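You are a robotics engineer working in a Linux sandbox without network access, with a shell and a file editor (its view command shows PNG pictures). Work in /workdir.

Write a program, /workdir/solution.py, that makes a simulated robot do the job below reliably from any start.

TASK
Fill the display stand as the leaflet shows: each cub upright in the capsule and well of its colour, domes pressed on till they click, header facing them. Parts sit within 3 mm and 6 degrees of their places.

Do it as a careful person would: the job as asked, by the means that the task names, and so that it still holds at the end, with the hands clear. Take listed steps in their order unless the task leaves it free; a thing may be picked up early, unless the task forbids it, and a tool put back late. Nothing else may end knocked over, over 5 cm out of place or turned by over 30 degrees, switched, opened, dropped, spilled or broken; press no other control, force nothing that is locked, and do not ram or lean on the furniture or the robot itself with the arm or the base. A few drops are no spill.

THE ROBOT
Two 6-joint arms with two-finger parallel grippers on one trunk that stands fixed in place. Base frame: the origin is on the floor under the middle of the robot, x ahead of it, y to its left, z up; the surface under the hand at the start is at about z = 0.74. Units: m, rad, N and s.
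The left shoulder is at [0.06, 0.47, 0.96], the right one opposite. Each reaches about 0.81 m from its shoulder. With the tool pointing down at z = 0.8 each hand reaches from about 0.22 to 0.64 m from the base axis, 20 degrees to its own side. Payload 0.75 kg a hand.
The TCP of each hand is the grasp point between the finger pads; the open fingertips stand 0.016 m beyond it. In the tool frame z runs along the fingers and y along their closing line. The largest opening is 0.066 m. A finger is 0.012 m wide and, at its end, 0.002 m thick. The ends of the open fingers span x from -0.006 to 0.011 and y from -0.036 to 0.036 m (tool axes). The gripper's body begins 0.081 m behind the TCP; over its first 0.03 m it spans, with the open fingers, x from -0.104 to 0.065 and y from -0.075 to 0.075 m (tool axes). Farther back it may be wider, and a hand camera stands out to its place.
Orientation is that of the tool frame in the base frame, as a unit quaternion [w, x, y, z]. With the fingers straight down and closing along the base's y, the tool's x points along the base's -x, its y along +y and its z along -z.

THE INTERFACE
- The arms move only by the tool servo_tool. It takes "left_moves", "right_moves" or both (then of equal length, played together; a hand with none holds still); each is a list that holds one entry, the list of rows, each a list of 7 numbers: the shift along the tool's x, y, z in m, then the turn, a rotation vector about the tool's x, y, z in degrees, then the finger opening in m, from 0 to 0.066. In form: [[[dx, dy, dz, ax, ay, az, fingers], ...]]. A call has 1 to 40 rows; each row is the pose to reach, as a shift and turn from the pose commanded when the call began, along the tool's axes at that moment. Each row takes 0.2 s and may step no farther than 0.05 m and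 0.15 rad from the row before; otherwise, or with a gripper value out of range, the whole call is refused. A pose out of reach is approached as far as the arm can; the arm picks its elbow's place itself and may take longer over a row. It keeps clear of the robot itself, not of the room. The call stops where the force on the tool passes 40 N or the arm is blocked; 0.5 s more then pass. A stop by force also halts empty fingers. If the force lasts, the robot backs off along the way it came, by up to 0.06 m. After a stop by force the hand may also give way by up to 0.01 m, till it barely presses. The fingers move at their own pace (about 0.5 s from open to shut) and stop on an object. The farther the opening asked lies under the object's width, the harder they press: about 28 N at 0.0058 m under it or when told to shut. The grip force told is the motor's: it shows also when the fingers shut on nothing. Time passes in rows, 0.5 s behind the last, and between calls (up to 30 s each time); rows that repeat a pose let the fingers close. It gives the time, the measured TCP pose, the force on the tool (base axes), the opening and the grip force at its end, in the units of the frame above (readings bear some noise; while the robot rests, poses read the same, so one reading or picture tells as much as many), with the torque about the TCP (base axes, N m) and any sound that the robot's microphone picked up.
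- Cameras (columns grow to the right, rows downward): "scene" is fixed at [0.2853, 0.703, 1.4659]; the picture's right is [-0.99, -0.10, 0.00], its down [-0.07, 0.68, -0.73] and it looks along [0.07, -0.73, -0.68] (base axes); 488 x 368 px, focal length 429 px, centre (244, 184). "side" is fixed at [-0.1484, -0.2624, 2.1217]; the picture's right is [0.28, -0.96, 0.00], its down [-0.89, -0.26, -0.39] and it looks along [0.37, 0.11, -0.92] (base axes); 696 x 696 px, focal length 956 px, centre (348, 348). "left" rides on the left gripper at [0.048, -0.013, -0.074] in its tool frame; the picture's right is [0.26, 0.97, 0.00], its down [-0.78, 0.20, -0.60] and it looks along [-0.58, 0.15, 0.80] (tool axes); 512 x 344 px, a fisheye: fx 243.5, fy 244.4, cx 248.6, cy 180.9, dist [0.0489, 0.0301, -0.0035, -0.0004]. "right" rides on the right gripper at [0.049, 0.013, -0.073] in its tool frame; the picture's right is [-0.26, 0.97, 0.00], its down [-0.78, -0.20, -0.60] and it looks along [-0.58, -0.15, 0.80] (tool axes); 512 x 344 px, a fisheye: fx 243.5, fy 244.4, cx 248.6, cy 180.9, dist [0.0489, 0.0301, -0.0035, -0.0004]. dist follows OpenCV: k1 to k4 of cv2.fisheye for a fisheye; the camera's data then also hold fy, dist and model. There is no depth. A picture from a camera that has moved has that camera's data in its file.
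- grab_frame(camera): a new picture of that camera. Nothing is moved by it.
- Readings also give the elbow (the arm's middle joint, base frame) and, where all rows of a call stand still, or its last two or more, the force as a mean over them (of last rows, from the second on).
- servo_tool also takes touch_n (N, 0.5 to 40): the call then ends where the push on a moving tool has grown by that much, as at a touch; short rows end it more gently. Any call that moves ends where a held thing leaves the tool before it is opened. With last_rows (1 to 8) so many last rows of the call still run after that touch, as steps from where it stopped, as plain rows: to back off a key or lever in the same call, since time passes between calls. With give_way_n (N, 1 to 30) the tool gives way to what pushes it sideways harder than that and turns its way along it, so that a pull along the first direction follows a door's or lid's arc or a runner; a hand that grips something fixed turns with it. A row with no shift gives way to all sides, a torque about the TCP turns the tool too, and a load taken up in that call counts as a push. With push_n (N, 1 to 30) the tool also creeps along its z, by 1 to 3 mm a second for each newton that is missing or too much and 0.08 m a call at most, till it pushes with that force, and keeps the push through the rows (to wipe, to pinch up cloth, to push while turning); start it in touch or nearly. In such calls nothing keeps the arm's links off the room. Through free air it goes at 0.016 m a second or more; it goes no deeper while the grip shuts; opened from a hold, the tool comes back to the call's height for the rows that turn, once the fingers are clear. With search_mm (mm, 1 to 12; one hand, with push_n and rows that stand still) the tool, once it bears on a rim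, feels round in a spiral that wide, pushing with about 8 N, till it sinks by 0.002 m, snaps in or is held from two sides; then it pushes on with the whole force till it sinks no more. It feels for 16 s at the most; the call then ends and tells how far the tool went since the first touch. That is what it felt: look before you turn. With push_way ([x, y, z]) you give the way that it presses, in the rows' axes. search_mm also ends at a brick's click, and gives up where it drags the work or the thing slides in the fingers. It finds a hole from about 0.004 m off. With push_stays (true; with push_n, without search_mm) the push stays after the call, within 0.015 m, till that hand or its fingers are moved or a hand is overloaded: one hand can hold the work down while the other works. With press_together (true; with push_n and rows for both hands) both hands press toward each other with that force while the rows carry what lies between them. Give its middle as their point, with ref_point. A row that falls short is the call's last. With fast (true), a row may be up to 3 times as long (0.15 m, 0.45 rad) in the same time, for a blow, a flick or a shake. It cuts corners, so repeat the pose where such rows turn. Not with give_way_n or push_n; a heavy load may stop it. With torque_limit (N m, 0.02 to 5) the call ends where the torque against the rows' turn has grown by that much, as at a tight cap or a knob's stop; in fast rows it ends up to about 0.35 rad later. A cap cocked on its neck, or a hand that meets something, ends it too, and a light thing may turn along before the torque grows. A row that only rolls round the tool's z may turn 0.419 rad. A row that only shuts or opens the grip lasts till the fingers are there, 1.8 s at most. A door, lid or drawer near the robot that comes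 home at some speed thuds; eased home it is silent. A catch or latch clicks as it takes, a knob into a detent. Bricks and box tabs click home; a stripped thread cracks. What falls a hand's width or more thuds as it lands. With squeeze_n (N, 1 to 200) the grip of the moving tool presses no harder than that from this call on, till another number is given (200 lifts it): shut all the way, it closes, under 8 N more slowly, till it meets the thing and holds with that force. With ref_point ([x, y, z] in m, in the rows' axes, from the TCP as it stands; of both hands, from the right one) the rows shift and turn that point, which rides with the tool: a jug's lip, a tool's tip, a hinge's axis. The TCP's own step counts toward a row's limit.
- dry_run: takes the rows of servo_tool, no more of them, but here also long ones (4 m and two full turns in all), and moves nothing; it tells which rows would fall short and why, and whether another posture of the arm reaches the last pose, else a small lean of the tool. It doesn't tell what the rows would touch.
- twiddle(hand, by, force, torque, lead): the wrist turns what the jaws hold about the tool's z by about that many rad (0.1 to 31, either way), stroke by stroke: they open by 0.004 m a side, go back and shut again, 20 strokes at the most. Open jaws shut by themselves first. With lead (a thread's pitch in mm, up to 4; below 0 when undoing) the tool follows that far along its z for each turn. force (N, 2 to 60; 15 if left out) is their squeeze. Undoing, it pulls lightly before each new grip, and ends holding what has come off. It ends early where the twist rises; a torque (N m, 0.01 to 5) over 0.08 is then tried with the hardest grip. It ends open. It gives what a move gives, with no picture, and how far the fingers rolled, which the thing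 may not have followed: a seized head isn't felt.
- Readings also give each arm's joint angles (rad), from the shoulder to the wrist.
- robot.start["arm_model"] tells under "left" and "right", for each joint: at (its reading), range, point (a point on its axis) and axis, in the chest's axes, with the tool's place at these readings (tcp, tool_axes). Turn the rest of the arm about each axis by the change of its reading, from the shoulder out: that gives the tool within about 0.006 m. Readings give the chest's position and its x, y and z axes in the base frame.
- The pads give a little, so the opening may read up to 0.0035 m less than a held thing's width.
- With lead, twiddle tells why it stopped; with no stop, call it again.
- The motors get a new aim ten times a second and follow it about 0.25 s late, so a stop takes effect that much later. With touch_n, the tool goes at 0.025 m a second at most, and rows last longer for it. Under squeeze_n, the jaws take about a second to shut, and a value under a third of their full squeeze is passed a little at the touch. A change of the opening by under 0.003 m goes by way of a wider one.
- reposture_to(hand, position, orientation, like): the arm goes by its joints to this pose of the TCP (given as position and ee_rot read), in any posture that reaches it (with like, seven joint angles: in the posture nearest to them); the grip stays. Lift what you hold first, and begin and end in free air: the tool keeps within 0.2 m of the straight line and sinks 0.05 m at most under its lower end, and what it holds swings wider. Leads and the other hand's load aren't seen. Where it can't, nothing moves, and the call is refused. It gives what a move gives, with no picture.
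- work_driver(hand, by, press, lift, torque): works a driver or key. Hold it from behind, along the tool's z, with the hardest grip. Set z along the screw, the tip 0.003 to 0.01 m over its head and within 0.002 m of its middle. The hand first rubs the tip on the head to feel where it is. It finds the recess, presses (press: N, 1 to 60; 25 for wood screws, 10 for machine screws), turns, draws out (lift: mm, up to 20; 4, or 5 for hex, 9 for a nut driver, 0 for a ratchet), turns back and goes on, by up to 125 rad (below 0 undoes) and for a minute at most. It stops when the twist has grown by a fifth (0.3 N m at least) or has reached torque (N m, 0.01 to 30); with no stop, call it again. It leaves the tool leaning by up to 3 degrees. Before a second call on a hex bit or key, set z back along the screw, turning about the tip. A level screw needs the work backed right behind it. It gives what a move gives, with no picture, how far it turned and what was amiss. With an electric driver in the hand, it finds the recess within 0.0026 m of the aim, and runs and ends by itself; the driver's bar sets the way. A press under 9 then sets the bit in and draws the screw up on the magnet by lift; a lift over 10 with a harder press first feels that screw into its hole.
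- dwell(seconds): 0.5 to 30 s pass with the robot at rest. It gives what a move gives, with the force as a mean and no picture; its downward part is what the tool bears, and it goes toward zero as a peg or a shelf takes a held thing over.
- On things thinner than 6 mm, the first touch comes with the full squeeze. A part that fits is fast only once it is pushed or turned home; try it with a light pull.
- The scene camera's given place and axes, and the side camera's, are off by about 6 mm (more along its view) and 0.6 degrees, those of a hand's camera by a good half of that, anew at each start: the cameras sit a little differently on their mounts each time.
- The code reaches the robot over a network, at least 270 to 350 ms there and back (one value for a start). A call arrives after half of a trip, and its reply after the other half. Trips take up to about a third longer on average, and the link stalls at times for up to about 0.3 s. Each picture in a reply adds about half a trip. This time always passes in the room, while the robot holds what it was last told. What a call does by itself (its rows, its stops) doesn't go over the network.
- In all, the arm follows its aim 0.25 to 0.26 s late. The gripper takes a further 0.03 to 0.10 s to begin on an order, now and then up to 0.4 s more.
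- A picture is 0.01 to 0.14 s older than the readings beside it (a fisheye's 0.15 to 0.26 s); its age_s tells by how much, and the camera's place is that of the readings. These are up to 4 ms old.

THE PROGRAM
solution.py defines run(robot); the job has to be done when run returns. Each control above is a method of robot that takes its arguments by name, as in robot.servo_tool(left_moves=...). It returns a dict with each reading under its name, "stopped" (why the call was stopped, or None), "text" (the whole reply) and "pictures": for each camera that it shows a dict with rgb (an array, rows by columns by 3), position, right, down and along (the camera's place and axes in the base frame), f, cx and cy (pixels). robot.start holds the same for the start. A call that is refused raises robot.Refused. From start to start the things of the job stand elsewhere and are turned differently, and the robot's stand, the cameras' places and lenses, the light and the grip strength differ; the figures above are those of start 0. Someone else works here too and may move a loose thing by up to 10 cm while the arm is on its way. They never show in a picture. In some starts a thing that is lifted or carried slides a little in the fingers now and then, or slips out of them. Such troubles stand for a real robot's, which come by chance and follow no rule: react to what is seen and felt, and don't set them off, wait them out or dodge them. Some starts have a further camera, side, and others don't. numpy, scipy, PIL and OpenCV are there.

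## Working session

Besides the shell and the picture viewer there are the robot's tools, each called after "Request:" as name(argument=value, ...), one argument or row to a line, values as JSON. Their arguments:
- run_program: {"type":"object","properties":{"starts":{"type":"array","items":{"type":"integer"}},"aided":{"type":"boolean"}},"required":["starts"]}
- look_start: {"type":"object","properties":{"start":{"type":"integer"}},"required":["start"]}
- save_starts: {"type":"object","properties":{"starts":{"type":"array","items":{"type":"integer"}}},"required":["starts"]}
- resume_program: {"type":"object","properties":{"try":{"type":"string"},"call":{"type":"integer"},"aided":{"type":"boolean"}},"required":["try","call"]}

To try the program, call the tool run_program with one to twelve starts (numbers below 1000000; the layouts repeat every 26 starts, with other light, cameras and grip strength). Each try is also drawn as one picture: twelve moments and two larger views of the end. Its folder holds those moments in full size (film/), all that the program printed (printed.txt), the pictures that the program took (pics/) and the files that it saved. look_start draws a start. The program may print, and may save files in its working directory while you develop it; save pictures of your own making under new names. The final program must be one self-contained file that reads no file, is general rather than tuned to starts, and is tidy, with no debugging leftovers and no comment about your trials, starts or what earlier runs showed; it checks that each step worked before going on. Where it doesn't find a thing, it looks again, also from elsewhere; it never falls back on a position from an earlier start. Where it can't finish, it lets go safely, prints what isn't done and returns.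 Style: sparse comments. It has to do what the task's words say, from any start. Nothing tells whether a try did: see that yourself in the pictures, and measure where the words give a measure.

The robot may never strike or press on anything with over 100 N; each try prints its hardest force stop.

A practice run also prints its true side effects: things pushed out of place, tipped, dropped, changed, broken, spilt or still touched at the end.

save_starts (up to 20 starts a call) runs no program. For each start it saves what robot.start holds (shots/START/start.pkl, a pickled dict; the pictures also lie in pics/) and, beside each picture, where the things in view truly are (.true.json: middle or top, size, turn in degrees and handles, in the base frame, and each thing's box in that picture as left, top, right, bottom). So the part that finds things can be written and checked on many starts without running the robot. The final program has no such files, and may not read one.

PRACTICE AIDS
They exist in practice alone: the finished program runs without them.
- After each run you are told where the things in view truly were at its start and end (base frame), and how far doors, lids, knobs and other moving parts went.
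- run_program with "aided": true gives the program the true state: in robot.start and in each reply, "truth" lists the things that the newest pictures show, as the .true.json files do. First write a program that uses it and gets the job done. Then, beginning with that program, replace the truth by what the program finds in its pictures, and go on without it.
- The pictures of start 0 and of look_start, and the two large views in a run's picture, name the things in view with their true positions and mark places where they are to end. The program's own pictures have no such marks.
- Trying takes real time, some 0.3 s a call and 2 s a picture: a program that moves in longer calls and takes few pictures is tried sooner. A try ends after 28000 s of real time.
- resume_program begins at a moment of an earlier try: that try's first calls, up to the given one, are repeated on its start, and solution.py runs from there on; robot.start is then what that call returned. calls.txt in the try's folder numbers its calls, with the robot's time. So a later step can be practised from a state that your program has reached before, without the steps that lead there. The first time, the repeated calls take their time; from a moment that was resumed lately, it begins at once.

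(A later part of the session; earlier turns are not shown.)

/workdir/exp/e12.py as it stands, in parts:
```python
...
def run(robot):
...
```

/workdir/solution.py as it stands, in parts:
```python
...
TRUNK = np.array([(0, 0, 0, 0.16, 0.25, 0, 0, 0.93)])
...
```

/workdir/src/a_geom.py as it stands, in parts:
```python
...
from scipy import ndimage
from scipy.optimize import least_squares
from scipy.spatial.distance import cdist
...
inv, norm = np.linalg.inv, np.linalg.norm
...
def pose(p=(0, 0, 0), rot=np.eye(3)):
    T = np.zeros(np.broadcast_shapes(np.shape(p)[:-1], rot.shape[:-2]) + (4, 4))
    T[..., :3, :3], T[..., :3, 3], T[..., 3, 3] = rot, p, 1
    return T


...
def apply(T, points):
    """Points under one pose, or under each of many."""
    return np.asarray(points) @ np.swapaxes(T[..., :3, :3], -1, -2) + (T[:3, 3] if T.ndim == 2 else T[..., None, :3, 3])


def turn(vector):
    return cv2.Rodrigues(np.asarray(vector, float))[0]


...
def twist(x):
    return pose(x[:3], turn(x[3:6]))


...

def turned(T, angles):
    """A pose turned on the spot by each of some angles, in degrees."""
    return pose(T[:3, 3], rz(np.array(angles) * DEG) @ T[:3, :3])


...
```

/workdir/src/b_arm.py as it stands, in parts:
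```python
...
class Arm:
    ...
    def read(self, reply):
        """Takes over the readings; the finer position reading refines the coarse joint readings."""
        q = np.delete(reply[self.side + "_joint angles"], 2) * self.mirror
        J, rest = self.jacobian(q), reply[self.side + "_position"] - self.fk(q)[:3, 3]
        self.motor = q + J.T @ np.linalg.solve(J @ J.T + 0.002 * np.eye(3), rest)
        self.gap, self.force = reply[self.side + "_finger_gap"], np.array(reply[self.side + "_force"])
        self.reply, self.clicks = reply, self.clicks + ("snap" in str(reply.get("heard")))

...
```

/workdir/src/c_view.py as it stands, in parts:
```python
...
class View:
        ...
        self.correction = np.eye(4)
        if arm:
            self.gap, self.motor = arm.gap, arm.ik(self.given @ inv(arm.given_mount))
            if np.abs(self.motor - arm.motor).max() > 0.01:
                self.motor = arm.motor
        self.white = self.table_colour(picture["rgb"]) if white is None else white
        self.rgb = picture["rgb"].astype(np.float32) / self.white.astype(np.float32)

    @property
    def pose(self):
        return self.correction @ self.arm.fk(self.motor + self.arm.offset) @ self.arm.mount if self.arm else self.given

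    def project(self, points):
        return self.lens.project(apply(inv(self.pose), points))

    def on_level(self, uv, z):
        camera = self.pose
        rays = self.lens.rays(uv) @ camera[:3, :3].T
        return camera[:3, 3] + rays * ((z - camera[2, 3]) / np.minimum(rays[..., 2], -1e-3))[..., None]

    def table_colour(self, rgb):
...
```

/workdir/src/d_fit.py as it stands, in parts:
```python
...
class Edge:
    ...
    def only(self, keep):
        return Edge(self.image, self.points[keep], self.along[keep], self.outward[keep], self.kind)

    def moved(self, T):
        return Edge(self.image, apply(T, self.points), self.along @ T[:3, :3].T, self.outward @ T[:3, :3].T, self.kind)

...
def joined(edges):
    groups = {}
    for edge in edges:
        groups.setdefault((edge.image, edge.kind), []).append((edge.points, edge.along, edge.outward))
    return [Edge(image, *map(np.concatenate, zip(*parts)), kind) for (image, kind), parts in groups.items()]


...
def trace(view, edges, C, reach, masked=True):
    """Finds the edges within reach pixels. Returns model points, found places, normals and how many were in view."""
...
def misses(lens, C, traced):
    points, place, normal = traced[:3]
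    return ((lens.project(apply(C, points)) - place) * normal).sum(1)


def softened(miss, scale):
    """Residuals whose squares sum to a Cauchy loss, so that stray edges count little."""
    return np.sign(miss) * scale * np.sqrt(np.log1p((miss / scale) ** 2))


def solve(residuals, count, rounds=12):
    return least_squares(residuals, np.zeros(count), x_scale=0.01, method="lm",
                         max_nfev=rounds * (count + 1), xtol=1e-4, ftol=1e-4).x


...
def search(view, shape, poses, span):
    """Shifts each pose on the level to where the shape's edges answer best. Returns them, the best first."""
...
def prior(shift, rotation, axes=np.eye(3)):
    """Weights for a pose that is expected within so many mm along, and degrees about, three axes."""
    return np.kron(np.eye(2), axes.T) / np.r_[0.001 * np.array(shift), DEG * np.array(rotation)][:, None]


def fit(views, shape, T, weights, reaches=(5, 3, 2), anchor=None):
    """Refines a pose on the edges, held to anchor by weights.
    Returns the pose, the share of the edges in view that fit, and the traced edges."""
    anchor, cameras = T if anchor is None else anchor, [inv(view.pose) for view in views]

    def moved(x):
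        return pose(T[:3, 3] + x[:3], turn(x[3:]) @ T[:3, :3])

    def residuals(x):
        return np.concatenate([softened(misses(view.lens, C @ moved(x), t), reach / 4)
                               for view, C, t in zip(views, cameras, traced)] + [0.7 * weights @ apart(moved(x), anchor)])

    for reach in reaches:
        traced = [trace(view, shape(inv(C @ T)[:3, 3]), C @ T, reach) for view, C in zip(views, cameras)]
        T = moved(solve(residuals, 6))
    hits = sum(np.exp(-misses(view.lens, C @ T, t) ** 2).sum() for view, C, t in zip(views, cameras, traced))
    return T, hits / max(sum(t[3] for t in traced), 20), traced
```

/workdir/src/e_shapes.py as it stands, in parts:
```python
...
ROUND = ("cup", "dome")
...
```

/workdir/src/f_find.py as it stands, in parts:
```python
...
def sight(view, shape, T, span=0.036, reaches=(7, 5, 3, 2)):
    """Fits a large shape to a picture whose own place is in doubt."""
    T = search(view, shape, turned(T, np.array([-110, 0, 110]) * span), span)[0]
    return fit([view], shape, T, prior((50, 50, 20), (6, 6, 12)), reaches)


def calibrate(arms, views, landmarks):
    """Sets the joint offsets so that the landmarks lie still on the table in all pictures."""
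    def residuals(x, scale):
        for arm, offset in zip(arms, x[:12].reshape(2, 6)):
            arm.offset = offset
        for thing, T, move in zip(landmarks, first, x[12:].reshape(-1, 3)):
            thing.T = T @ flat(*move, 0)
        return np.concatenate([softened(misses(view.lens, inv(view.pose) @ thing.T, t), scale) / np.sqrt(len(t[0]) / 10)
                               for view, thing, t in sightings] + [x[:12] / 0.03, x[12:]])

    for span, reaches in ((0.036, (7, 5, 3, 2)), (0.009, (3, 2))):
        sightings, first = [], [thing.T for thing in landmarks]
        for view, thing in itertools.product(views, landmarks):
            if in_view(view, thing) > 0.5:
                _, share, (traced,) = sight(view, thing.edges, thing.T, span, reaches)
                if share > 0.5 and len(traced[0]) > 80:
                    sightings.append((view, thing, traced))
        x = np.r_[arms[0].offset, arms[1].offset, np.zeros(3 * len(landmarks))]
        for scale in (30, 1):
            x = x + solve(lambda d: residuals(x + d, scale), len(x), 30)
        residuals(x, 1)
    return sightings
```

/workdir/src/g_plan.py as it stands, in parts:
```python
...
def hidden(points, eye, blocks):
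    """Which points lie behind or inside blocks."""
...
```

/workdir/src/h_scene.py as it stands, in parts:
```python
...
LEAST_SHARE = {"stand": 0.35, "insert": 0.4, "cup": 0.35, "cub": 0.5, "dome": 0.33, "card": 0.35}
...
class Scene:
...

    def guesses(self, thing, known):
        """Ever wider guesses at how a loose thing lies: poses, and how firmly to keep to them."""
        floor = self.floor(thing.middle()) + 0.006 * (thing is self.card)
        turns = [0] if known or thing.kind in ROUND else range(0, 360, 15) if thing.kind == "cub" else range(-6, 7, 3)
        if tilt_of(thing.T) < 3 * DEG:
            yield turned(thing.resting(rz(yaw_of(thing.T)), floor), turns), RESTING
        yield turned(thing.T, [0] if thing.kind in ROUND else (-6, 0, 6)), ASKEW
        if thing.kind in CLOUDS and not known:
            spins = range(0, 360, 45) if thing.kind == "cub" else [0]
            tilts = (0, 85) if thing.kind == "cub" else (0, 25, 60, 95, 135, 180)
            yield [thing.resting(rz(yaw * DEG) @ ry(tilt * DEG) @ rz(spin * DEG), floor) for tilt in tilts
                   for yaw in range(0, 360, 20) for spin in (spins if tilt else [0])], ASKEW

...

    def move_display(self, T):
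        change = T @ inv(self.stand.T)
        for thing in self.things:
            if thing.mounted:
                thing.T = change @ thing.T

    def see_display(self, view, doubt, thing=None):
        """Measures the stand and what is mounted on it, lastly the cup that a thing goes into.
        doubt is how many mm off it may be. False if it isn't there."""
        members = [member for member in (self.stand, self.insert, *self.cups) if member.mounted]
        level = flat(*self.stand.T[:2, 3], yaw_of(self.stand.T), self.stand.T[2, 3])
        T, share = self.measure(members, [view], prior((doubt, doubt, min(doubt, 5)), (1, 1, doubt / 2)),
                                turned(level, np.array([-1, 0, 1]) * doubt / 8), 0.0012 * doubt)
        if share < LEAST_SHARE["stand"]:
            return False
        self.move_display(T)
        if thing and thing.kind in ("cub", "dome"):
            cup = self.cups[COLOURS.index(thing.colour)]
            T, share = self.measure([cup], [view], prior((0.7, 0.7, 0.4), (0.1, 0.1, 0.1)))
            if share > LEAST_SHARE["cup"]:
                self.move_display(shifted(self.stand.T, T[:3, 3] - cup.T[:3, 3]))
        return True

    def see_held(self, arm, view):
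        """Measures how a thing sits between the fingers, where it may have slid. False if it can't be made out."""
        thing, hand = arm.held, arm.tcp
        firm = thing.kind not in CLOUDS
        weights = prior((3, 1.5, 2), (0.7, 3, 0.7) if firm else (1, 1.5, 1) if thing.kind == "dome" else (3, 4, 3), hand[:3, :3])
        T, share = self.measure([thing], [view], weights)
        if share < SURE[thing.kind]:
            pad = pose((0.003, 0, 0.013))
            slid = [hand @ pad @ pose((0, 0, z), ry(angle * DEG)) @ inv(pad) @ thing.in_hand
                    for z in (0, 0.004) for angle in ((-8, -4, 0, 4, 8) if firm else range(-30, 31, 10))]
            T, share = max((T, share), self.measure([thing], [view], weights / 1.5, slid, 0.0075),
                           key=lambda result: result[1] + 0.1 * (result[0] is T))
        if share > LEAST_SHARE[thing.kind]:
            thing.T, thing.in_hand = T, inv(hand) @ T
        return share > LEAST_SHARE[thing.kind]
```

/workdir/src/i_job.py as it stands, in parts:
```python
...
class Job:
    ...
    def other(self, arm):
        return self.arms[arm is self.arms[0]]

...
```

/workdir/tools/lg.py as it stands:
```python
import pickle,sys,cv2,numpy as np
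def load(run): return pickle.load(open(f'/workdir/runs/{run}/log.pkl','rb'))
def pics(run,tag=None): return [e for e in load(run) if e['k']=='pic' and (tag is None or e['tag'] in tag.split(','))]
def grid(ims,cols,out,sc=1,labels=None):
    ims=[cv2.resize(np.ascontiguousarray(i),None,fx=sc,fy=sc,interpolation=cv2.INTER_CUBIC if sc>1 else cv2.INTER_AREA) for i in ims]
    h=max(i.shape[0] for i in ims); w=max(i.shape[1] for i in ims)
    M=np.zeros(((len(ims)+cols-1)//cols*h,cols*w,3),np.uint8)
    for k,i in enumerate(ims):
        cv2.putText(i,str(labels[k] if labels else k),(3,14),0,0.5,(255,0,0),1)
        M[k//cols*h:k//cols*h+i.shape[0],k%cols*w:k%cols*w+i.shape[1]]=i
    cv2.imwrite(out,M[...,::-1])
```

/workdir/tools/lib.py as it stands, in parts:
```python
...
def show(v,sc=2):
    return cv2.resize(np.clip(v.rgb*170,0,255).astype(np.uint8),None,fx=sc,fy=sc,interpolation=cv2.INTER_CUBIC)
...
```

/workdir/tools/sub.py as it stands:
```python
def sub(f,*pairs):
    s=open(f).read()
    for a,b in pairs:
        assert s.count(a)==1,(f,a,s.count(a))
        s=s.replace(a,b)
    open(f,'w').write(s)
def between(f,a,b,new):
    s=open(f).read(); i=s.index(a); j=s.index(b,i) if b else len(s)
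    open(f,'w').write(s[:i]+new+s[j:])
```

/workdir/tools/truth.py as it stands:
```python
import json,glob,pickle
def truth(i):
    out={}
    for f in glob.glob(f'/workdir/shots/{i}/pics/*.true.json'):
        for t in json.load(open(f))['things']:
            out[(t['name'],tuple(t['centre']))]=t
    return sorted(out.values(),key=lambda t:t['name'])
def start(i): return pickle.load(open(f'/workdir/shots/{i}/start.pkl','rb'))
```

```bash
cd /workdir && cat exp/hooks.py exp/e11.py tools/mock.py tools/sum.py tools/held.py tools/ims.py tools/sub.py; ls tools v runs exp
```

```text
import pickle,time,traceback,sys
LOG=[]
class Spy:
    def __init__(s,robot): s.robot=robot; s.start=robot.start; s.n=0; s.truth=robot.start.get('truth'); s.t=0
    def __getattr__(s,name):
        def call(**k):
            o=getattr(s.robot,name)(**k); s.n+=1; s.t=o.get('time',s.t)
            if o.get('truth'): s.truth=o['truth']
            who=[f.name for f in traceback.extract_stack()[:-1] if f.name not in('send','nudge','<lambda>','look','run','<module>')][-3:]
            if name=='grab_frame': s.pic=o
            else:
                extra=[l for l in o['text'].split('\n') if not l.startswith(('time','left_','right_','chest'))]
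                LOG.append(dict(k='call',n=s.n,name=name,who=who,opt={a:b for a,b in k.items() if 'moves' not in a},o={a:b for a,b in o.items() if a not in('pictures','truth')}))
            return o
        return call
def _state(job): return [(t.kind,t.colour,None if t.T is None else t.T.copy(),t.mounted) for t in job.scene.things]
_look=Job.look
def look(self,arm):
    v=_look(self,arm); o=self.robot.pic
    LOG.append(dict(k='pic',n=self.robot.n,h=arm.side,cam=arm.side,q=arm.motor,off=arm.offset.copy(),tag=[f.name for f in traceback.extract_stack()[:-1] if f.name not in('<lambda>',)][-1],pic=o['pictures'][arm.side],g=arm.gap,truth=o.get('truth'),state=_state(self),held=self.scene.things.index(arm.held) if arm.held else None,force=arm.force))
    v.n=self.robot.n
    return v
Job.look=look
_measure=Scene.measure
def measure(self,things,views,*a,**k):
    T0=things[0].T.copy(); r=_measure(self,things,views,*a,**k)
    LOG.append(dict(k='fit',n=getattr(views[-1],'n',0),who=traceback.extract_stack()[-2].name,what=str(things[0]),i=self.things.index(things[0]),T0=T0,T=r[0],share=r[1],rest=r[2:]))
    return r
Scene.measure=measure
_steer=Arm.steer
def steer(self,goal,*a,**k):
    r=_steer(self,goal,*a,**k); d,w=self.miss(goal)
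    LOG.append(dict(k='steer',n=self.robot.n,h=self.side,d=d,w=w,ok=r,gap=self.gap,force=self.force,who=traceback.extract_stack()[-2].name))
    return r
Arm.steer=steer
def note(*a): LOG.append(dict(k='note',text=' '.join(map(str,a))))
_print=print
def print(*a): note(*a); _print(*a)
def logged(main,robot):
    LOG.append(dict(k='start',start=robot.start)); t0=time.process_time(); spy=Spy(robot)
    try: main(spy)
    except Exception: print('\n'.join(l for l in traceback.format_exc().split('\n') if not l.startswith('    '))[-400:])
    finally:
        _print('calls',spy.n,'cpu %.0f'%(time.process_time()-t0),'t',spy.t); pickle.dump(LOG,open('log.pkl','wb'))
_send=Arm.send
def send(self,*a,**k):
    before=self.motor; r=_send(self,*a,**k)
    LOG.append(dict(k='send',n=self.robot.n,h=self.side,c=self.ik(self.command),q=self.motor,q0=before,ok=r,who=[f.name for f in traceback.extract_stack()[:-1]][-3:]))
    return r
Arm.send=send
def run(robot): logged(work,robot)
# mock.py layouts...: runs the job on a perfect kinematic robot with true poses in place of pictures
exec(open('/workdir/tools/lib.py').read())
exec(open('/workdir/exp/truth_things.py').read())
import time,traceback,os,copy
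def note(*a): pass
class Refused(Exception): pass
def full_truth(i):
    T=truth(i); names={t['name'] for t in T}
    for f in glob.glob('/workdir/runs/*_start*/log.pkl'):
        r=f.split('/')[-2]
        if int(r[:3])>=12 and int(r.split('start')[1])%26==i%26 and not {'leaflet','cub tray','capsule tray'}<=names:
            for t in alltruth(r):
                if t['name'] not in names: T.append(t); names.add(t['name'])
    return T
class Mock:
    Refused=Refused
    def __init__(s,i):
        s.start=start(i); s.arms={h:Arm(s,h) for h in('left','right')}; s.gap={h:OPEN for h in s.arms}; s.held={h:None for h in s.arms}; s.n=0; s.rows=0; s.worst={}
        f='/workdir/v/truth%d.pkl'%i
        if not os.path.exists(f): pickle.dump(full_truth(i),open(f,'wb'))
        s.tt=pickle.load(open(f,'rb')); s.world=things_from(s.tt)
        for t in s.world:
            if t.kind=='cub' and [u for u in s.tt if u['name']==str(t)][0]['tilt']>45: t.T=t.resting(rz(yaw_of(t.T))@rx(-83*DEG),TABLE)
    def grab_frame(s,camera): s.n+=1; return {'pictures':{camera:None}}
    def servo_tool(s,**k):
        s.n+=1; text=''; heard=None
        for h,a in s.arms.items():
            if h+'_moves' not in k: continue
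            rows=np.array(k[h+'_moves'][0]); T0=a.command; s.rows+=len(rows)
            d=np.diff(np.r_[np.zeros((1,7)),rows],axis=0)
            assert len(rows)<=40 and norm(d[:,:3],axis=1).max()<=.05 and norm(d[:,3:6],axis=1).max()<=8.6
            for r in rows:
                a.command=T0@twist(np.r_[r[:3],r[3:6]*DEG]); a.motor=a.ik(a.command)
                if norm((a.fk(a.motor)-a.command)[:3,3])>.004: text='out of reach'
                s.worst['slack']=min(s.worst.get('slack',9),float(a.slack(a.command)))
                if s.held[h]: s.held[h][0].T=a.command@s.held[h][1]
            if text: a.command=a.fk(a.motor)
            o=rows[-1,6]
            if s.held[h] and o>s.gap[h]:
                t=s.held[h][0]; s.held[h]=None
            if not s.held[h]:
                s.gap[h]=o
                for t in s.world:
                    if t.kind in PINCH and o<PINCH[t.kind][2]:
                        p=apply(inv(t.T)@a.command,(0.003,0,0.012))-PINCH[t.kind][0]*UP
                        if t.kind in('card','insert'): p[0]=0
                        if norm(p)<.008: s.held[h]=(t,inv(a.command)@t.T); s.gap[h]=PINCH[t.kind][2]-.001; break
            if s.held[h] and s.held[h][0].kind=='dome' and any(c.kind=='cup' and norm((c.T-s.held[h][0].T)[:3,3])<.018 for c in s.world): heard='snap'
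        o={'stopped':None,'text':text,'heard':heard}
        for h,a in s.arms.items():
            o.update({h+'_joint angles':np.insert(a.motor*a.mirror,2,0),h+'_position':a.fk(a.motor)[:3,3],h+'_finger_gap':s.gap[h],h+'_force':[0,0,0]})
        return o
    def true(s,th):
        same=[t for t in s.world if t.kind==th.kind and t.colour in('',th.colour)]
        if th.T is None:
            same=[t for t in same if not any(o.kind==th.kind and o.T is not None and norm((o.T-t.T)[:2,3])<.01 for o in s.job.scene.things)]
            return same[0] if same else None
        return min(same,key=lambda t:norm((t.T-th.T)[:3,3]))
class DummyView:
    def __init__(s,p,arm=None,white=None): s.white=None; s.arm=arm; s.pose=arm.tcp@arm.mount
View=DummyView; find_mount=lambda *a:None; calibrate=lambda *a:None; Chart=lambda v:v
Arm.band=property(lambda s:np.full(6,1e-5))
Arm.command_for=lambda s,w,rot:pose(s.command[:3,3]+w,rot)
def find(s,chart,things,near=None):
    for t in things: t.T=None
    for t in things:
        w=R.true(t); t.T=None if w is None else w.T.copy()
def measure(s,things,views,weights,poses=None,span=0):
    T=R.true(things[0]).T.copy()
    if things[0].kind in ROUND: T=pose(T[:3,3],things[0].T[:3,:3])
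    if things[0].mounted: T=things[0].T
    return T,0.9
Scene.find=find; Scene.measure=measure
_init=Job.__init__
def init(s,r): r.job=s; _init(s,r)
Job.__init__=init
_nl=Planner.next_leg
def nl(s,t,*a):
    leg=_nl(s,t,*a); R.legs.append('%s%s%s%.0f'%(t.colour[:1],t.kind[:3],leg.arm.side[0].upper(),leg.cost)); return leg
Planner.next_leg=nl
if os.path.exists('/workdir/tools/mock_more.py'): exec(open('/workdir/tools/mock_more.py').read())
for i in [int(a) for a in sys.argv[1:]]:
    R=Mock(i); R.legs=[]; t=time.time()
    try: (globals().get('run') or work)(R)
    except Exception: print('\n'.join(l for l in traceback.format_exc().split('\n') if not l.startswith('    '))[-300:])
    print(i,'n',R.n,'slack %.2f'%R.worst['slack'],' '.join(l for l in R.legs if not l[-1] in '0123' or l[-2].isdigit()),'legs',len(R.legs),'%.0fs'%(time.time()-t),*R.__dict__.get('notes',[]))
# sum.py RUNPREFIX: a short account of each run: notes, and the true errors of the parts at the end
exec(open('/workdir/tools/lib.py').read())
for d in sorted(glob.glob('/workdir/runs/'+sys.argv[1]+'*')):
    run=d.split('/')[-1]; L=load(run); print('==',run); n=0; pics_=[e for e in L if e['k']=='pic']; last=None; line=''
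    for e in L:
        n=e.get('n',n)
        if e['k']=='pic': last=e
        if e['k']=='call' and e['o'].get('stopped'): print('  ',n,'STOP',e['who'][-2:],e['o']['stopped'][:110])
        if e['k']=='note':
            if not e['text'].startswith('placed'): print('  ',n,e['text'][:300]); continue
            w=e['text'].split(); T=last['truth'] or []; st=[t for t in T if t['name']=='display stand']; s=''
            name=' '.join(w[1:w.index([x for x in w if x.startswith('[')][0])]); kind=name.split()[-1]; col=name.split()[0] if ' ' in name else ''
            if st:
                S=Scene(); G=tT(st[0])@S.place_of(Thing(kind,col) if col else getattr(S,kind)); c=Thing(kind).middle(G)
                ts=[t for t in T if t['name'].endswith(kind) and (kind=='dome' or t['name'].startswith(col))]
                if ts:
                    t=min(ts,key=lambda t:norm(t['centre']-c)); dd=(t['centre']-c)*1000
                    s='true %.1f %.1f t%d'%(norm(dd[:2]),dd[2],t['tilt'])+('' if kind in ROUND else ' y%d'%np.degrees(wrap(np.radians(t['yaw'])-yaw_of(G))))
            if len(sys.argv)>2: print('  ',n,' '.join(e['text'][7:].replace('[','').replace(']',' q').split()),'|',s)
# held.py RUN from to: believed and true pose of the part being handled, at each picture
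exec(open('/workdir/tools/lib.py').read())
run=[r.split('/')[-1] for r in glob.glob('/workdir/runs/'+sys.argv[1]+'*')][0]; L=load(run); lo,hi=int(sys.argv[2]),int(sys.argv[3])
A={h:Arm(Fake(L[0]['start']),h) for h in('left','right')}
for k,e in enumerate(L):
    if e['k']=='call' and lo<=e['n']<=hi and (e['o'].get('heard') or e['o'].get('stopped')): print(e['n'],e['who'][-2:],e['o'].get('heard'),(e['o'].get('stopped') or '')[:90])
    if e['k']=='note' and lo<=globals().get('n',0)<=hi: print('#',e['text'][:100])
    n=e.get('n',globals().get('n',0))
    if e['k']!='pic' or not lo<=e['n']<=hi: continue
    F=[g for g in L[k:k+30] if g['k']=='fit' and g['n']==e['n']]; a=A[e['h']]; H=a.fk(e['q']+e['off'])
    s='%d %s %s lean %d gap %.1f'%(e['n'],e['h'][0],e['tag'],np.degrees(np.arccos(-H[2,2])),e['g']*1000)
    for name in dict.fromkeys(g['what'] for g in F):
        g=max([g for g in F if g['what']==name],key=lambda g:g['share']); th=Thing(*e['state'][g['i']][:2],g['T']); c=th.middle()
        ts=[t for t in e['truth'] if t['name'].endswith(th.kind) and (th.kind=='dome' or t['name'].startswith(th.colour))]
        s+=' | %s q%.2f'%(th.kind,g['share'])
        if ts:
            t=min(ts,key=lambda t:norm(t['centre']-c)); s+=' e '+' '.join('%.0f'%x for x in (c-t['centre'])*1000)+' t%.0f/%d'%(tilt_of(th.T)/DEG,t['tilt'])
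            if th.kind not in ROUND: s+=' y%.0f/%d'%(yaw_of(th.T)/DEG,t['yaw'])
    print(s)
# ims.py RUN from to [scale] [cols]: pictures with fitted models drawn
exec(open('/workdir/tools/lib.py').read())
run=[r.split('/')[-1] for r in glob.glob('/workdir/runs/'+sys.argv[1]+'*')][0]; L=load(run)
want=set()
for a in sys.argv[2].split(','):
    a=a.split('-'); want|=set(range(int(a[0]),int(a[-1])+1))
sc=float(sys.argv[3]) if len(sys.argv)>3 else 1; cols=int(sys.argv[4]) if len(sys.argv)>4 else 3; plain=len(sys.argv)>5
arms,V=views(run); P=[e for e in L if e['k']=='pic']; ims=[]; lab=[]
for e,v in zip(P,V):
    if e['n'] not in want: continue
    v.arm.offset=e['off']; im=show(v,sc)
    for g in L:
        if g['k']=='fit' and g['n']==e['n'] and not plain:
            t=Thing(*e['state'][g['i']][:2],g['T'])
            for ed in t.edges(apply(inv(t.T),v.pose[:3,3])): dots(im,v.project(apply(t.T,ed.points)),sc,r=1 if sc>1.2 else 0)
    ims.append(im); lab.append('%d %s'%(e['n'],e['tag']))
grid(ims,cols,'/workdir/v/a.png',1,lab)
def sub(f,*pairs):
    s=open(f).read()
    for a,b in pairs:
        assert s.count(a)==1,(f,a,s.count(a))
        s=s.replace(a,b)
    open(f,'w').write(s)
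def between(f,a,b,new):
    s=open(f).read(); i=s.index(a); j=s.index(b,i) if b else len(s)
    open(f,'w').write(s[:i]+new+s[j:])
exp:
b_arm_old.py
base0.py
cam_stub.py
e1.py
e10.py
e11.py
e12.py
e2.py
e3.py
e4.py
e5.py
e6.py
e7.py
e8.py
e9.py
h_job_old.py
hooks.py
log_stub.py
truth_things.py

runs:
003_start5
004_start9
005_start2
005_start24
005_start9
006_start18
007_start25
008_start20
009_start20
010_start20
011_start0
011_start24
012_start0
012_start24
013_start24
014_start11
014_start16
014_start2
014_start21
014_start22
014_start31
015_start18
016_start15
016_start2
016_start24
017_start24
018_start24
019_start24
020_start24
021_start0
021_start1
021_start3
021_start4
022_start0
022_start1
023_start1

tools:
crop.py
fine.py
fit0.py
held.py
ims.py
kin0.py
lg.py
lib.py
mock.py
mont.py
moves.py
rep.py
st0.py
sub.py
sum.py
truth.py
vis0.py
zoom.py

v:
a.png
b.png
body.pkl
body.py
cal.pkl
ch1.py
ch2.py
cubcal.py
cubs1.py
cubs2.py
cubs3.py
cupfit.py
cupfit2.py
cupfit3.py
cupfit4.py
cups.pkl
det1.py
det2.py
domefit.py
domefit2.py
domefit3.py
fing.pkl
fr.py
fr2.py
fr3.py
fr9.py
leaf.png
m0.png
m1.png
m2.png
o1.txt
o2.txt
off_012_start0.pkl
off_012_start24.pkl
off_014_start11.pkl
off_014_start16.pkl
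off_014_start2.pkl
off_014_start21.pkl
off_014_start22.pkl
off_014_start31.pkl
off_015_start18.pkl
off_016_start15.pkl
offs.pkl
plan1.py
plan2.py
plan3.py
sight.pkl
st.pkl
t1.py
t2.py
t3.py
t4.py
t5.py
truth0.pkl
truth1.pkl
truth10.pkl
truth11.pkl
truth12.pkl
truth13.pkl
truth14.pkl
truth15.pkl
truth16.pkl
truth17.pkl
truth18.pkl
truth19.pkl
truth2.pkl
truth20.pkl
truth21.pkl
truth22.pkl
truth23.pkl
truth24.pkl
truth25.pkl
truth3.pkl
truth4.pkl
truth5.pkl
truth6.pkl
truth7.pkl
truth8.pkl
truth9.pkl
zerr.py
```

```bash
cd /workdir && cat tools/lib.py && cat exp/truth_things.py && cat exp/e12.py && cat v/plan3.py && ls runs/023_start1 runs/022_start1
```

```text
import glob,sys,pickle
sys.path.insert(0,'/workdir/tools')
for _f in sorted(glob.glob('/workdir/src/*.py')): exec(compile(open(_f).read(),_f,'exec'))
from lg import load,pics,grid
from truth import truth,start
np.set_printoptions(precision=3,suppress=True,linewidth=200)
class Fake:
    def __init__(s,st): s.start=st
def tT(t,z=None): return flat(t['centre'][0],t['centre'][1],np.radians(t['yaw']),t['foot_top_z'][0] if z is None else z)
def views(run,tags=None):
    i=int(run.split('start')[1]); st=start(i); arms={}; out=[]
    for s in('left','right'):
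        A=arms[s]=Arm(Fake(st),s); A.v0=View(st['pictures'][s],A); find_mount(A,[A.v0])
    for e in pics(run,tags):
        A=arms[e['h']]; A.motor=A.ik(camera_pose(e['pic'])@inv(A.given_mount)); A.gap=e['g']; v=View(e['pic'],A,A.v0.white); v.tag=e['tag']; v.truth=e['truth']; v.raw=e['pic']['rgb']; out.append(v)
    return arms,out
def show(v,sc=2):
    return cv2.resize(np.clip(v.rgb*170,0,255).astype(np.uint8),None,fx=sc,fy=sc,interpolation=cv2.INTER_CUBIC)
def dots(im,uv,sc=2,col=(255,0,0),r=1):
    for u in np.reshape(uv,(-1,2)):
        if np.abs(u).max()<5000: cv2.circle(im,tuple(np.round((u+.5)*sc-.5).astype(int).tolist()),r,col,-1)
def tr(i,name): return [t for t in truth(i) if t['name']==name][0]
def calib_truth(run,arms,V,name='well insert',shape=None,sel=None):
    shape=shape or insert_edges
    i=int(run.split('start')[1]); T0=tT(tr(i,name)); S=[]
    for v in V:
        if sel and v.tag not in sel: continue
        if not v.clear(v.project(apply(T0,np.array([[-.07,0,0],[0,0,0],[.07,0,0]])))).sum()>=2: continue
        T=search([v],shape,T0,0.03,0.002,np.radians([-4,0,4])); T,q,t=fit([v],shape,T,[.05,.05,.02,.1,.1,.2],(6,4,3,2))
        if q>0.6 and len(t[0][0])>120: S.append((v,t[0]))
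    for A in arms.values():
        mine=[s for s in S if s[0].arm is A]
        if not mine: continue
        def f(x,sc):
            A.offset=x[:6]; return np.concatenate([softened(misses(v.lens,inv(v.pose)@T0@flat(*x[6:],0),t),sc)/np.sqrt(len(t[0])/10) for v,t in mine]+[x[:6]/.04,x[6:]/[.0003,.0003,.005]])
        x=np.zeros(9)
        for sc in(30,1): x=x+solve(lambda d:f(x+d,sc),9,30)
        f(x,1); print(run,A.side,len(mine),np.degrees(x[:6]),x[6:]*1000,np.round([np.median(abs(misses(v.lens,inv(v.pose)@T0@flat(*x[6:],0),t))) for v,t in mine],1))
def ortho(v,T,xr,yr,res,ax=(0,1),c=0):
    a,b=np.meshgrid(np.arange(xr[0],xr[1],res),np.arange(yr[1],yr[0],-res)); P=np.full(a.shape+(3,),float(c)); P[...,ax[0]]=a; P[...,ax[1]]=b
    return sample(v.rgb,v.project(apply(T,P)),cv2.INTER_CUBIC)
def views(run,tags=None):
    L=load(run); i=int(run.split('start')[1]); st=L[0]['start'] if L[0]['k']=='start' else start(i); arms={}; out=[]
    for s in('left','right'):
        A=arms[s]=Arm(Fake(st),s); A.v0=View(st['pictures'][s],A); find_mount(A,[A.v0])
    for e in L:
        if e['k']!='pic' or (tags and e['tag'] not in tags.split(',')): continue
        if e.get('cam') in('scene','side'): v=View(e['pic'])
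        else:
            A=arms[e['h']]; A.motor=A.ik(camera_pose(e['pic'])@inv(A.given_mount)); A.gap=e['g']; v=View(e['pic'],A,A.v0.white)
        v.tag=e['tag']; v.truth=e['truth']; v.raw=e['pic']['rgb']; out.append(v)
    return arms,out
SURV=['012_start0','012_start24']+['014_start%d'%i for i in(2,11,31,21,22,16)]
SURV+=['015_start18','016_start15']
def surveyed(run):
    """arms, survey views, calibrated from the truth (cached)"""
    import os
    arms,V=views(run,'survey,park'); i=int(run.split('start')[1]); f='/workdir/v/off_%s.pkl'%run
    if not os.path.exists(f):
        calibrate(list(arms.values()),V,[Thing('stand','',tT(tr(i,'display stand'))),Thing('insert','',tT(tr(i,'well insert')))]); pickle.dump([a.offset for a in arms.values()],open(f,'wb'))
    for a,o in zip(arms.values(),pickle.load(open(f,'rb'))): a.offset=o
    return list(arms.values()),V
def alltruth(run):
    """truth at the start, from the shots and the survey pictures"""
    i=int(run.split('start')[1]); seen={}
    for e in load(run):
        if e['k']=='pic' and e['tag'] not in('survey','park'): break
        for t in (e.get('truth') or (e['start'].get('truth',[]) if e['k']=='start' else [])): seen[t['name'],tuple(t['centre'])]=t
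    if i<40:
        for t in truth(i%26): seen.setdefault((t['name'],tuple(t['centre'])),t)
    out=[]
    for t in seen.values():
        if not any(o['name']==t['name'] and norm(np.subtract(o['centre'],t['centre']))<0.02 for o in out): out.append(t)
    return sorted(out,key=lambda t:t['name'])


def truth_pose(t):
    T=flat(t['centre'][0],t['centre'][1],np.radians(t['yaw']),t['foot_top_z'][0])
    return T
def things_from(truth):
    out=[]; names={'display stand':'stand','well insert':'insert','header card':'card','card holder':'holder','leaflet':'leaflet','capsule tray':'cup tray','cub tray':'cub tray','capsule dome':'dome'}
    for t in truth:
        w=t['name'].split()
        if t['name'] in names: out.append(Thing(names[t['name']],'',truth_pose(t)))
        elif w[0] in COLOURS: out.append(Thing(w[-1],w[0],truth_pose(t)))
    if not any(t.kind=='holder' for t in out):
        c=[t for t in out if t.kind=='card']
        if c: out.append(Thing('holder','',shifted(c[0].T,-0.006*UP)))
    return out
import pickle,re
def run(robot):
    out=[]; rng=np.random.default_rng(1)
    for side in('left','right'):
        A=Arm(robot,side); n=0
        while n<220:
            y=A.sign*rng.uniform(-0.2,0.62); z=rng.choice([0.755,0.765,0.8,0.83,0.88,0.95]); rot=pointing(rng.uniform(-np.pi,np.pi),rng.uniform(-40,60)*DEG)
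            Ts=[pose((x,y,z),rot) for x in np.arange(0.36,0.15,-0.02)]
            ok=A.slack(np.array(Ts))>0
            if not ok[:4].all(): continue
            Ts=Ts[:np.argmin(np.r_[ok,False])]
            if min(apply(Ts[-1],BODY)[:,0])>0.185: continue
            n+=1
            ends=[A.polar(A.tcp),A.polar(shifted(Ts[0],(0,0,max(0,0.95-z))))]; P=list(A.sweep(ends,0.2))+Ts
            rows=[]; 
            for T in P:
                x=untwist(inv(A.command)@T); rows.append([*x[:3].tolist(),*np.degrees(x[3:]).tolist(),0.064])
            try: t=robot.dry_run(**{side+'_moves':[rows]})['text']
            except robot.Refused as e: t='REFUSED '+str(e)
            out.append((side,np.array(P),len(Ts),t))
    pickle.dump(out,open('probe.pkl','wb'))
exec(open('/workdir/tools/lib.py').read())
exec(open('/workdir/exp/truth_things.py').read())
import time
for i in map(int,sys.argv[1:]):
    st=start(i); arms=[Arm(Fake(st),h) for h in('left','right')]; S=Scene(); W=things_from(pickle.load(open('v/truth%d.pkl'%i,'rb')))
    for t in S.things:
        m=[w for w in W if w.kind==t.kind]; t.T=m[0].T if m else None
    for t in S.parts[:-1]: t.T=S.stand.T@S.place_of(t)
    t0=time.time(); P=Planner(arms,S.things); G=S.stand.T@S.place_of(S.card); leg=P.next_leg(S.card,G)
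    def d(H): return 'x%d lean%d skew%d %s'%(H[0,3]*1000,np.degrees(np.arcsin(H[0,2])),np.degrees(np.arcsin(H[2,1])),'+' if H[1,1]>0 else '-')
    print(i,'%.1f'%leg.cost,leg.arm.side[0],d(leg.hold),'sl %.2f'%leg.arm.slack(shifted(S.card.T@leg.hold,.03*UP)),'' if leg.taker is None else '-> '+d(leg.taker)+' at %.2f %.2f %d'%(*leg.goal[:2,3],yaw_of(leg.goal)/DEG),'%.0fs'%(time.time()-t0))
runs/022_start1:
calls.txt
film
film.png
log.pkl
pics
printed.txt
solution.py

runs/023_start1:
calls.txt
film
film.png
pics
printed.txt
probe.pkl
solution.py
```

View /workdir/start0/pics/000_side.png

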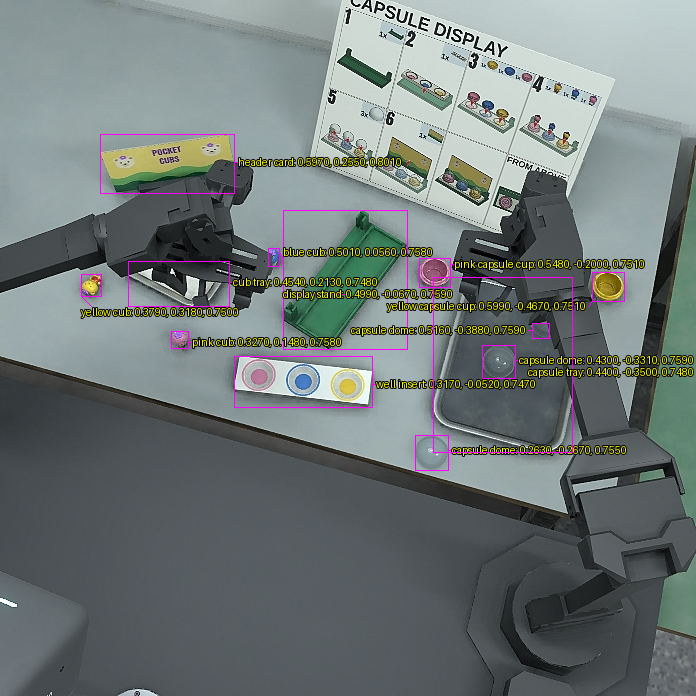

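```bash
cd /workdir
cp -r src src_ctx3 && python3 - <<'E'
import sys; sys.path.insert(0,'tools')
from sub import *
between('src/d_fit.py','def fit(views',None,'''def fit(views, shapes, poses, weights, reaches=(5, 3, 2)):
    """Refines the poses of shapes on the edges, each held to its first pose by its weights. Views after the first may
    be a little off their places. Returns for each shape its pose, the share of its edges that fit, and those traced."""
    hub = pose(poses[0][:3, 3])
    weights = 0.7 * block_diag(*weights, *[prior((5, 5, 5), (1, 1, 1))] * (len(views) - 1))
    cameras, x = [inv(view.pose) for view in views], np.zeros(6 * (len(poses) + len(views) - 1))

    def sightings(x):
        x = x.reshape(-1, 6)
        slips = [np.eye(4)] + [hub @ twist(d) @ inv(hub) for d in x[len(poses):]]
        return [(view, shape, C @ slip @ displaced(T, d))
                for shape, T, d in zip(shapes, poses, x) for view, C, slip in zip(views, cameras, slips)]

    def all_misses(x):
        return [misses(view.lens, C, t) for (view, _, C), t in zip(sightings(x), traced)]

    for reach in reaches:
        traced = [trace(view, shape(inv(C)[:3, 3]), C, reach) for view, shape, C in sightings(x)]
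        x = x + solve(lambda d: np.r_[softened(np.concatenate(all_misses(x + d)), reach / 4), weights @ (x + d)], len(x))
    counts = np.reshape([(np.exp(-miss ** 2).sum(), t[3]) for miss, t in zip(all_misses(x), traced)], (len(poses), -1, 2))
    return [(displaced(T, d), hits / max(seen, 20), t)
            for T, d, (hits, seen), t in zip(poses, x.reshape(-1, 6), counts.sum(1), traced[::len(views)])]
''')
sub('src/a_geom.py',('from scipy.optimize','from scipy.linalg import block_diag\nfrom scipy.optimize'),
('def turned(T','''def displaced(T, by):
    return pose(T[:3, 3] + by[:3], turn(by[3:]) @ T[:3, :3])


def turned(T'''))
sub('src/f_find.py',('return fit([view], shape, T, prior((50, 50, 20), (6, 6, 12)), reaches)','return fit([view], [shape], [T], [prior((50, 50, 20), (6, 6, 12))], reaches)[0]'),
('_, share, (traced,) = sight','_, share, traced = sight'))
between('src/h_scene.py','    def measure(self','    def guesses','''    def shape_of(self, things):
        """The edges of things that nothing hides, as one body in the frame of the first."""
        T = things[0].T
        solid = [thing for thing in self.things if thing.T is not None and thing.kind != "dome"]
        blocks = [np.concatenate([other.blocks() for other in solid if other is not thing] + [TRUNK]) for thing in things]

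        def shape(eye):
            edges = []
            for thing, others in zip(things, blocks):
                relative = inv(T) @ thing.T
                for edge in thing.edges(apply(inv(relative), eye)):
                    edges.append(edge.only(~hidden(apply(thing.T, edge.points), apply(T, eye), others)).moved(relative))
            return joined(edges)

        return shape

    def measure(self, things, view, weights, poses=None, span=0.0):
        """Fits things, as one body, to a picture, beginning at the likeliest of some poses of the first.
        Returns that thing's pose and the share of the edges that fit."""
        shape, poses, fits = self.shape_of(things), [things[0].T] if poses is None else poses, []
        for start in (search(view, shape, poses, span) if span else poses)[:1 + min(len(poses) // 6, 5)]:
            no_spin = np.r_[0, 0, 0, start[:3, 2]] * 500 * (things[0].kind in ROUND)
            fits.append(fit([view], [shape], [start], [np.vstack([weights, no_spin])])[0][:2])
        return max(fits, key=lambda result: result[1])

''')
s=open('src/h_scene.py').read().replace('[view], ','view, ').replace('fit(view, [shape]','fit([view], [shape]'); open('src/h_scene.py','w').write(s)
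sub('src/h_scene.py',('''    def move_display(self''','''    @property
    def display(self):
        return [member for member in (self.stand, self.insert, *self.cups) if member.mounted]

    def move_display(self'''),
('''        members = [member for member in (self.stand, self.insert, *self.cups) if member.mounted]
''',''),('self.measure(members, view','self.measure(self.display, view'),
('''    def see_held(self''','''    def register(self, view):
        """Corrects a picture's place by the display in it."""
        T, share = self.measure(self.display, view, prior((10, 10, 6), (1, 1, 2)), span=0.015)
        if share > LEAST_SHARE["stand"]:
            view.correction = self.stand.T @ inv(T)

    def see_against_display(self, thing, views):
        """Measures a long part and the display together, in pictures from two sides. False if they don't show."""
        (stand, share, _), (T, own_share, _) = fit(
            views, [self.shape_of(self.display), self.shape_of([thing])], [self.stand.T, thing.T],
            [prior((5, 5, 5), (1, 1, 2)), prior((4, 4, 4), (2, 2, 2))])
        if share < LEAST_SHARE["stand"] or own_share < LEAST_SHARE[thing.kind]:
            return False
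        self.move_display(stand)
        thing.T = T
        return True

    def see_held(self'''))
E
grep -n "\[view\]\|views" src/h_scene.py src/i_job.py | head -30
```

```text
src/h_scene.py:61:            views = sorted(chart.views, key=lambda view: norm(view.pose[:3, 3] - self.stand.T[:3, 3]))
src/h_scene.py:62:            views = [view for view in views if in_view(view, self.stand) > 0.7][:5]
src/h_scene.py:64:                               key=lambda T: sum(sight(view, stand_edges, T)[1] for view in views))
src/h_scene.py:90:            fits.append(fit([view], [shape], [start], [np.vstack([weights, no_spin])])[0][:2])
src/h_scene.py:150:    def see_against_display(self, thing, views):
src/h_scene.py:153:            views, [self.shape_of(self.display), self.shape_of([thing])], [self.stand.T, thing.T],
src/i_job.py:25:            find_mount(arm, [view])
src/i_job.py:67:        views = []
src/i_job.py:74:                views.append(self.look(arm))
src/i_job.py:76:        return views
src/i_job.py:79:        scene, views = self.scene, []
src/i_job.py:81:            views += self.survey(variation)
src/i_job.py:82:            scene.find(Chart(views), [scene.stand, scene.insert])
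src/i_job.py:83:            calibrate(self.arms, views, [thing for thing in (scene.stand, scene.insert) if thing.T is not None])
src/i_job.py:84:            scene.find(Chart(views), [thing for thing in scene.things if thing.T is None])
src/i_job.py:94:        views, seen_along = [], [-UP]
src/i_job.py:99:            views.append(self.look(arm))
src/i_job.py:101:        return views
src/i_job.py:122:        scene.move_display(max(poses, key=lambda T: sum(sight(view, stand_edges, T)[1] for view in chart.views)))
src/i_job.py:123:        if not any([scene.see_display(view, 20) for view in chart.views]):
src/i_job.py:223:        T, share = scene.measure([thing], [view], prior((3, 3, 2), np.full(3, 0.5 if thing.clicked else 8)), [goal], 0.003)
```

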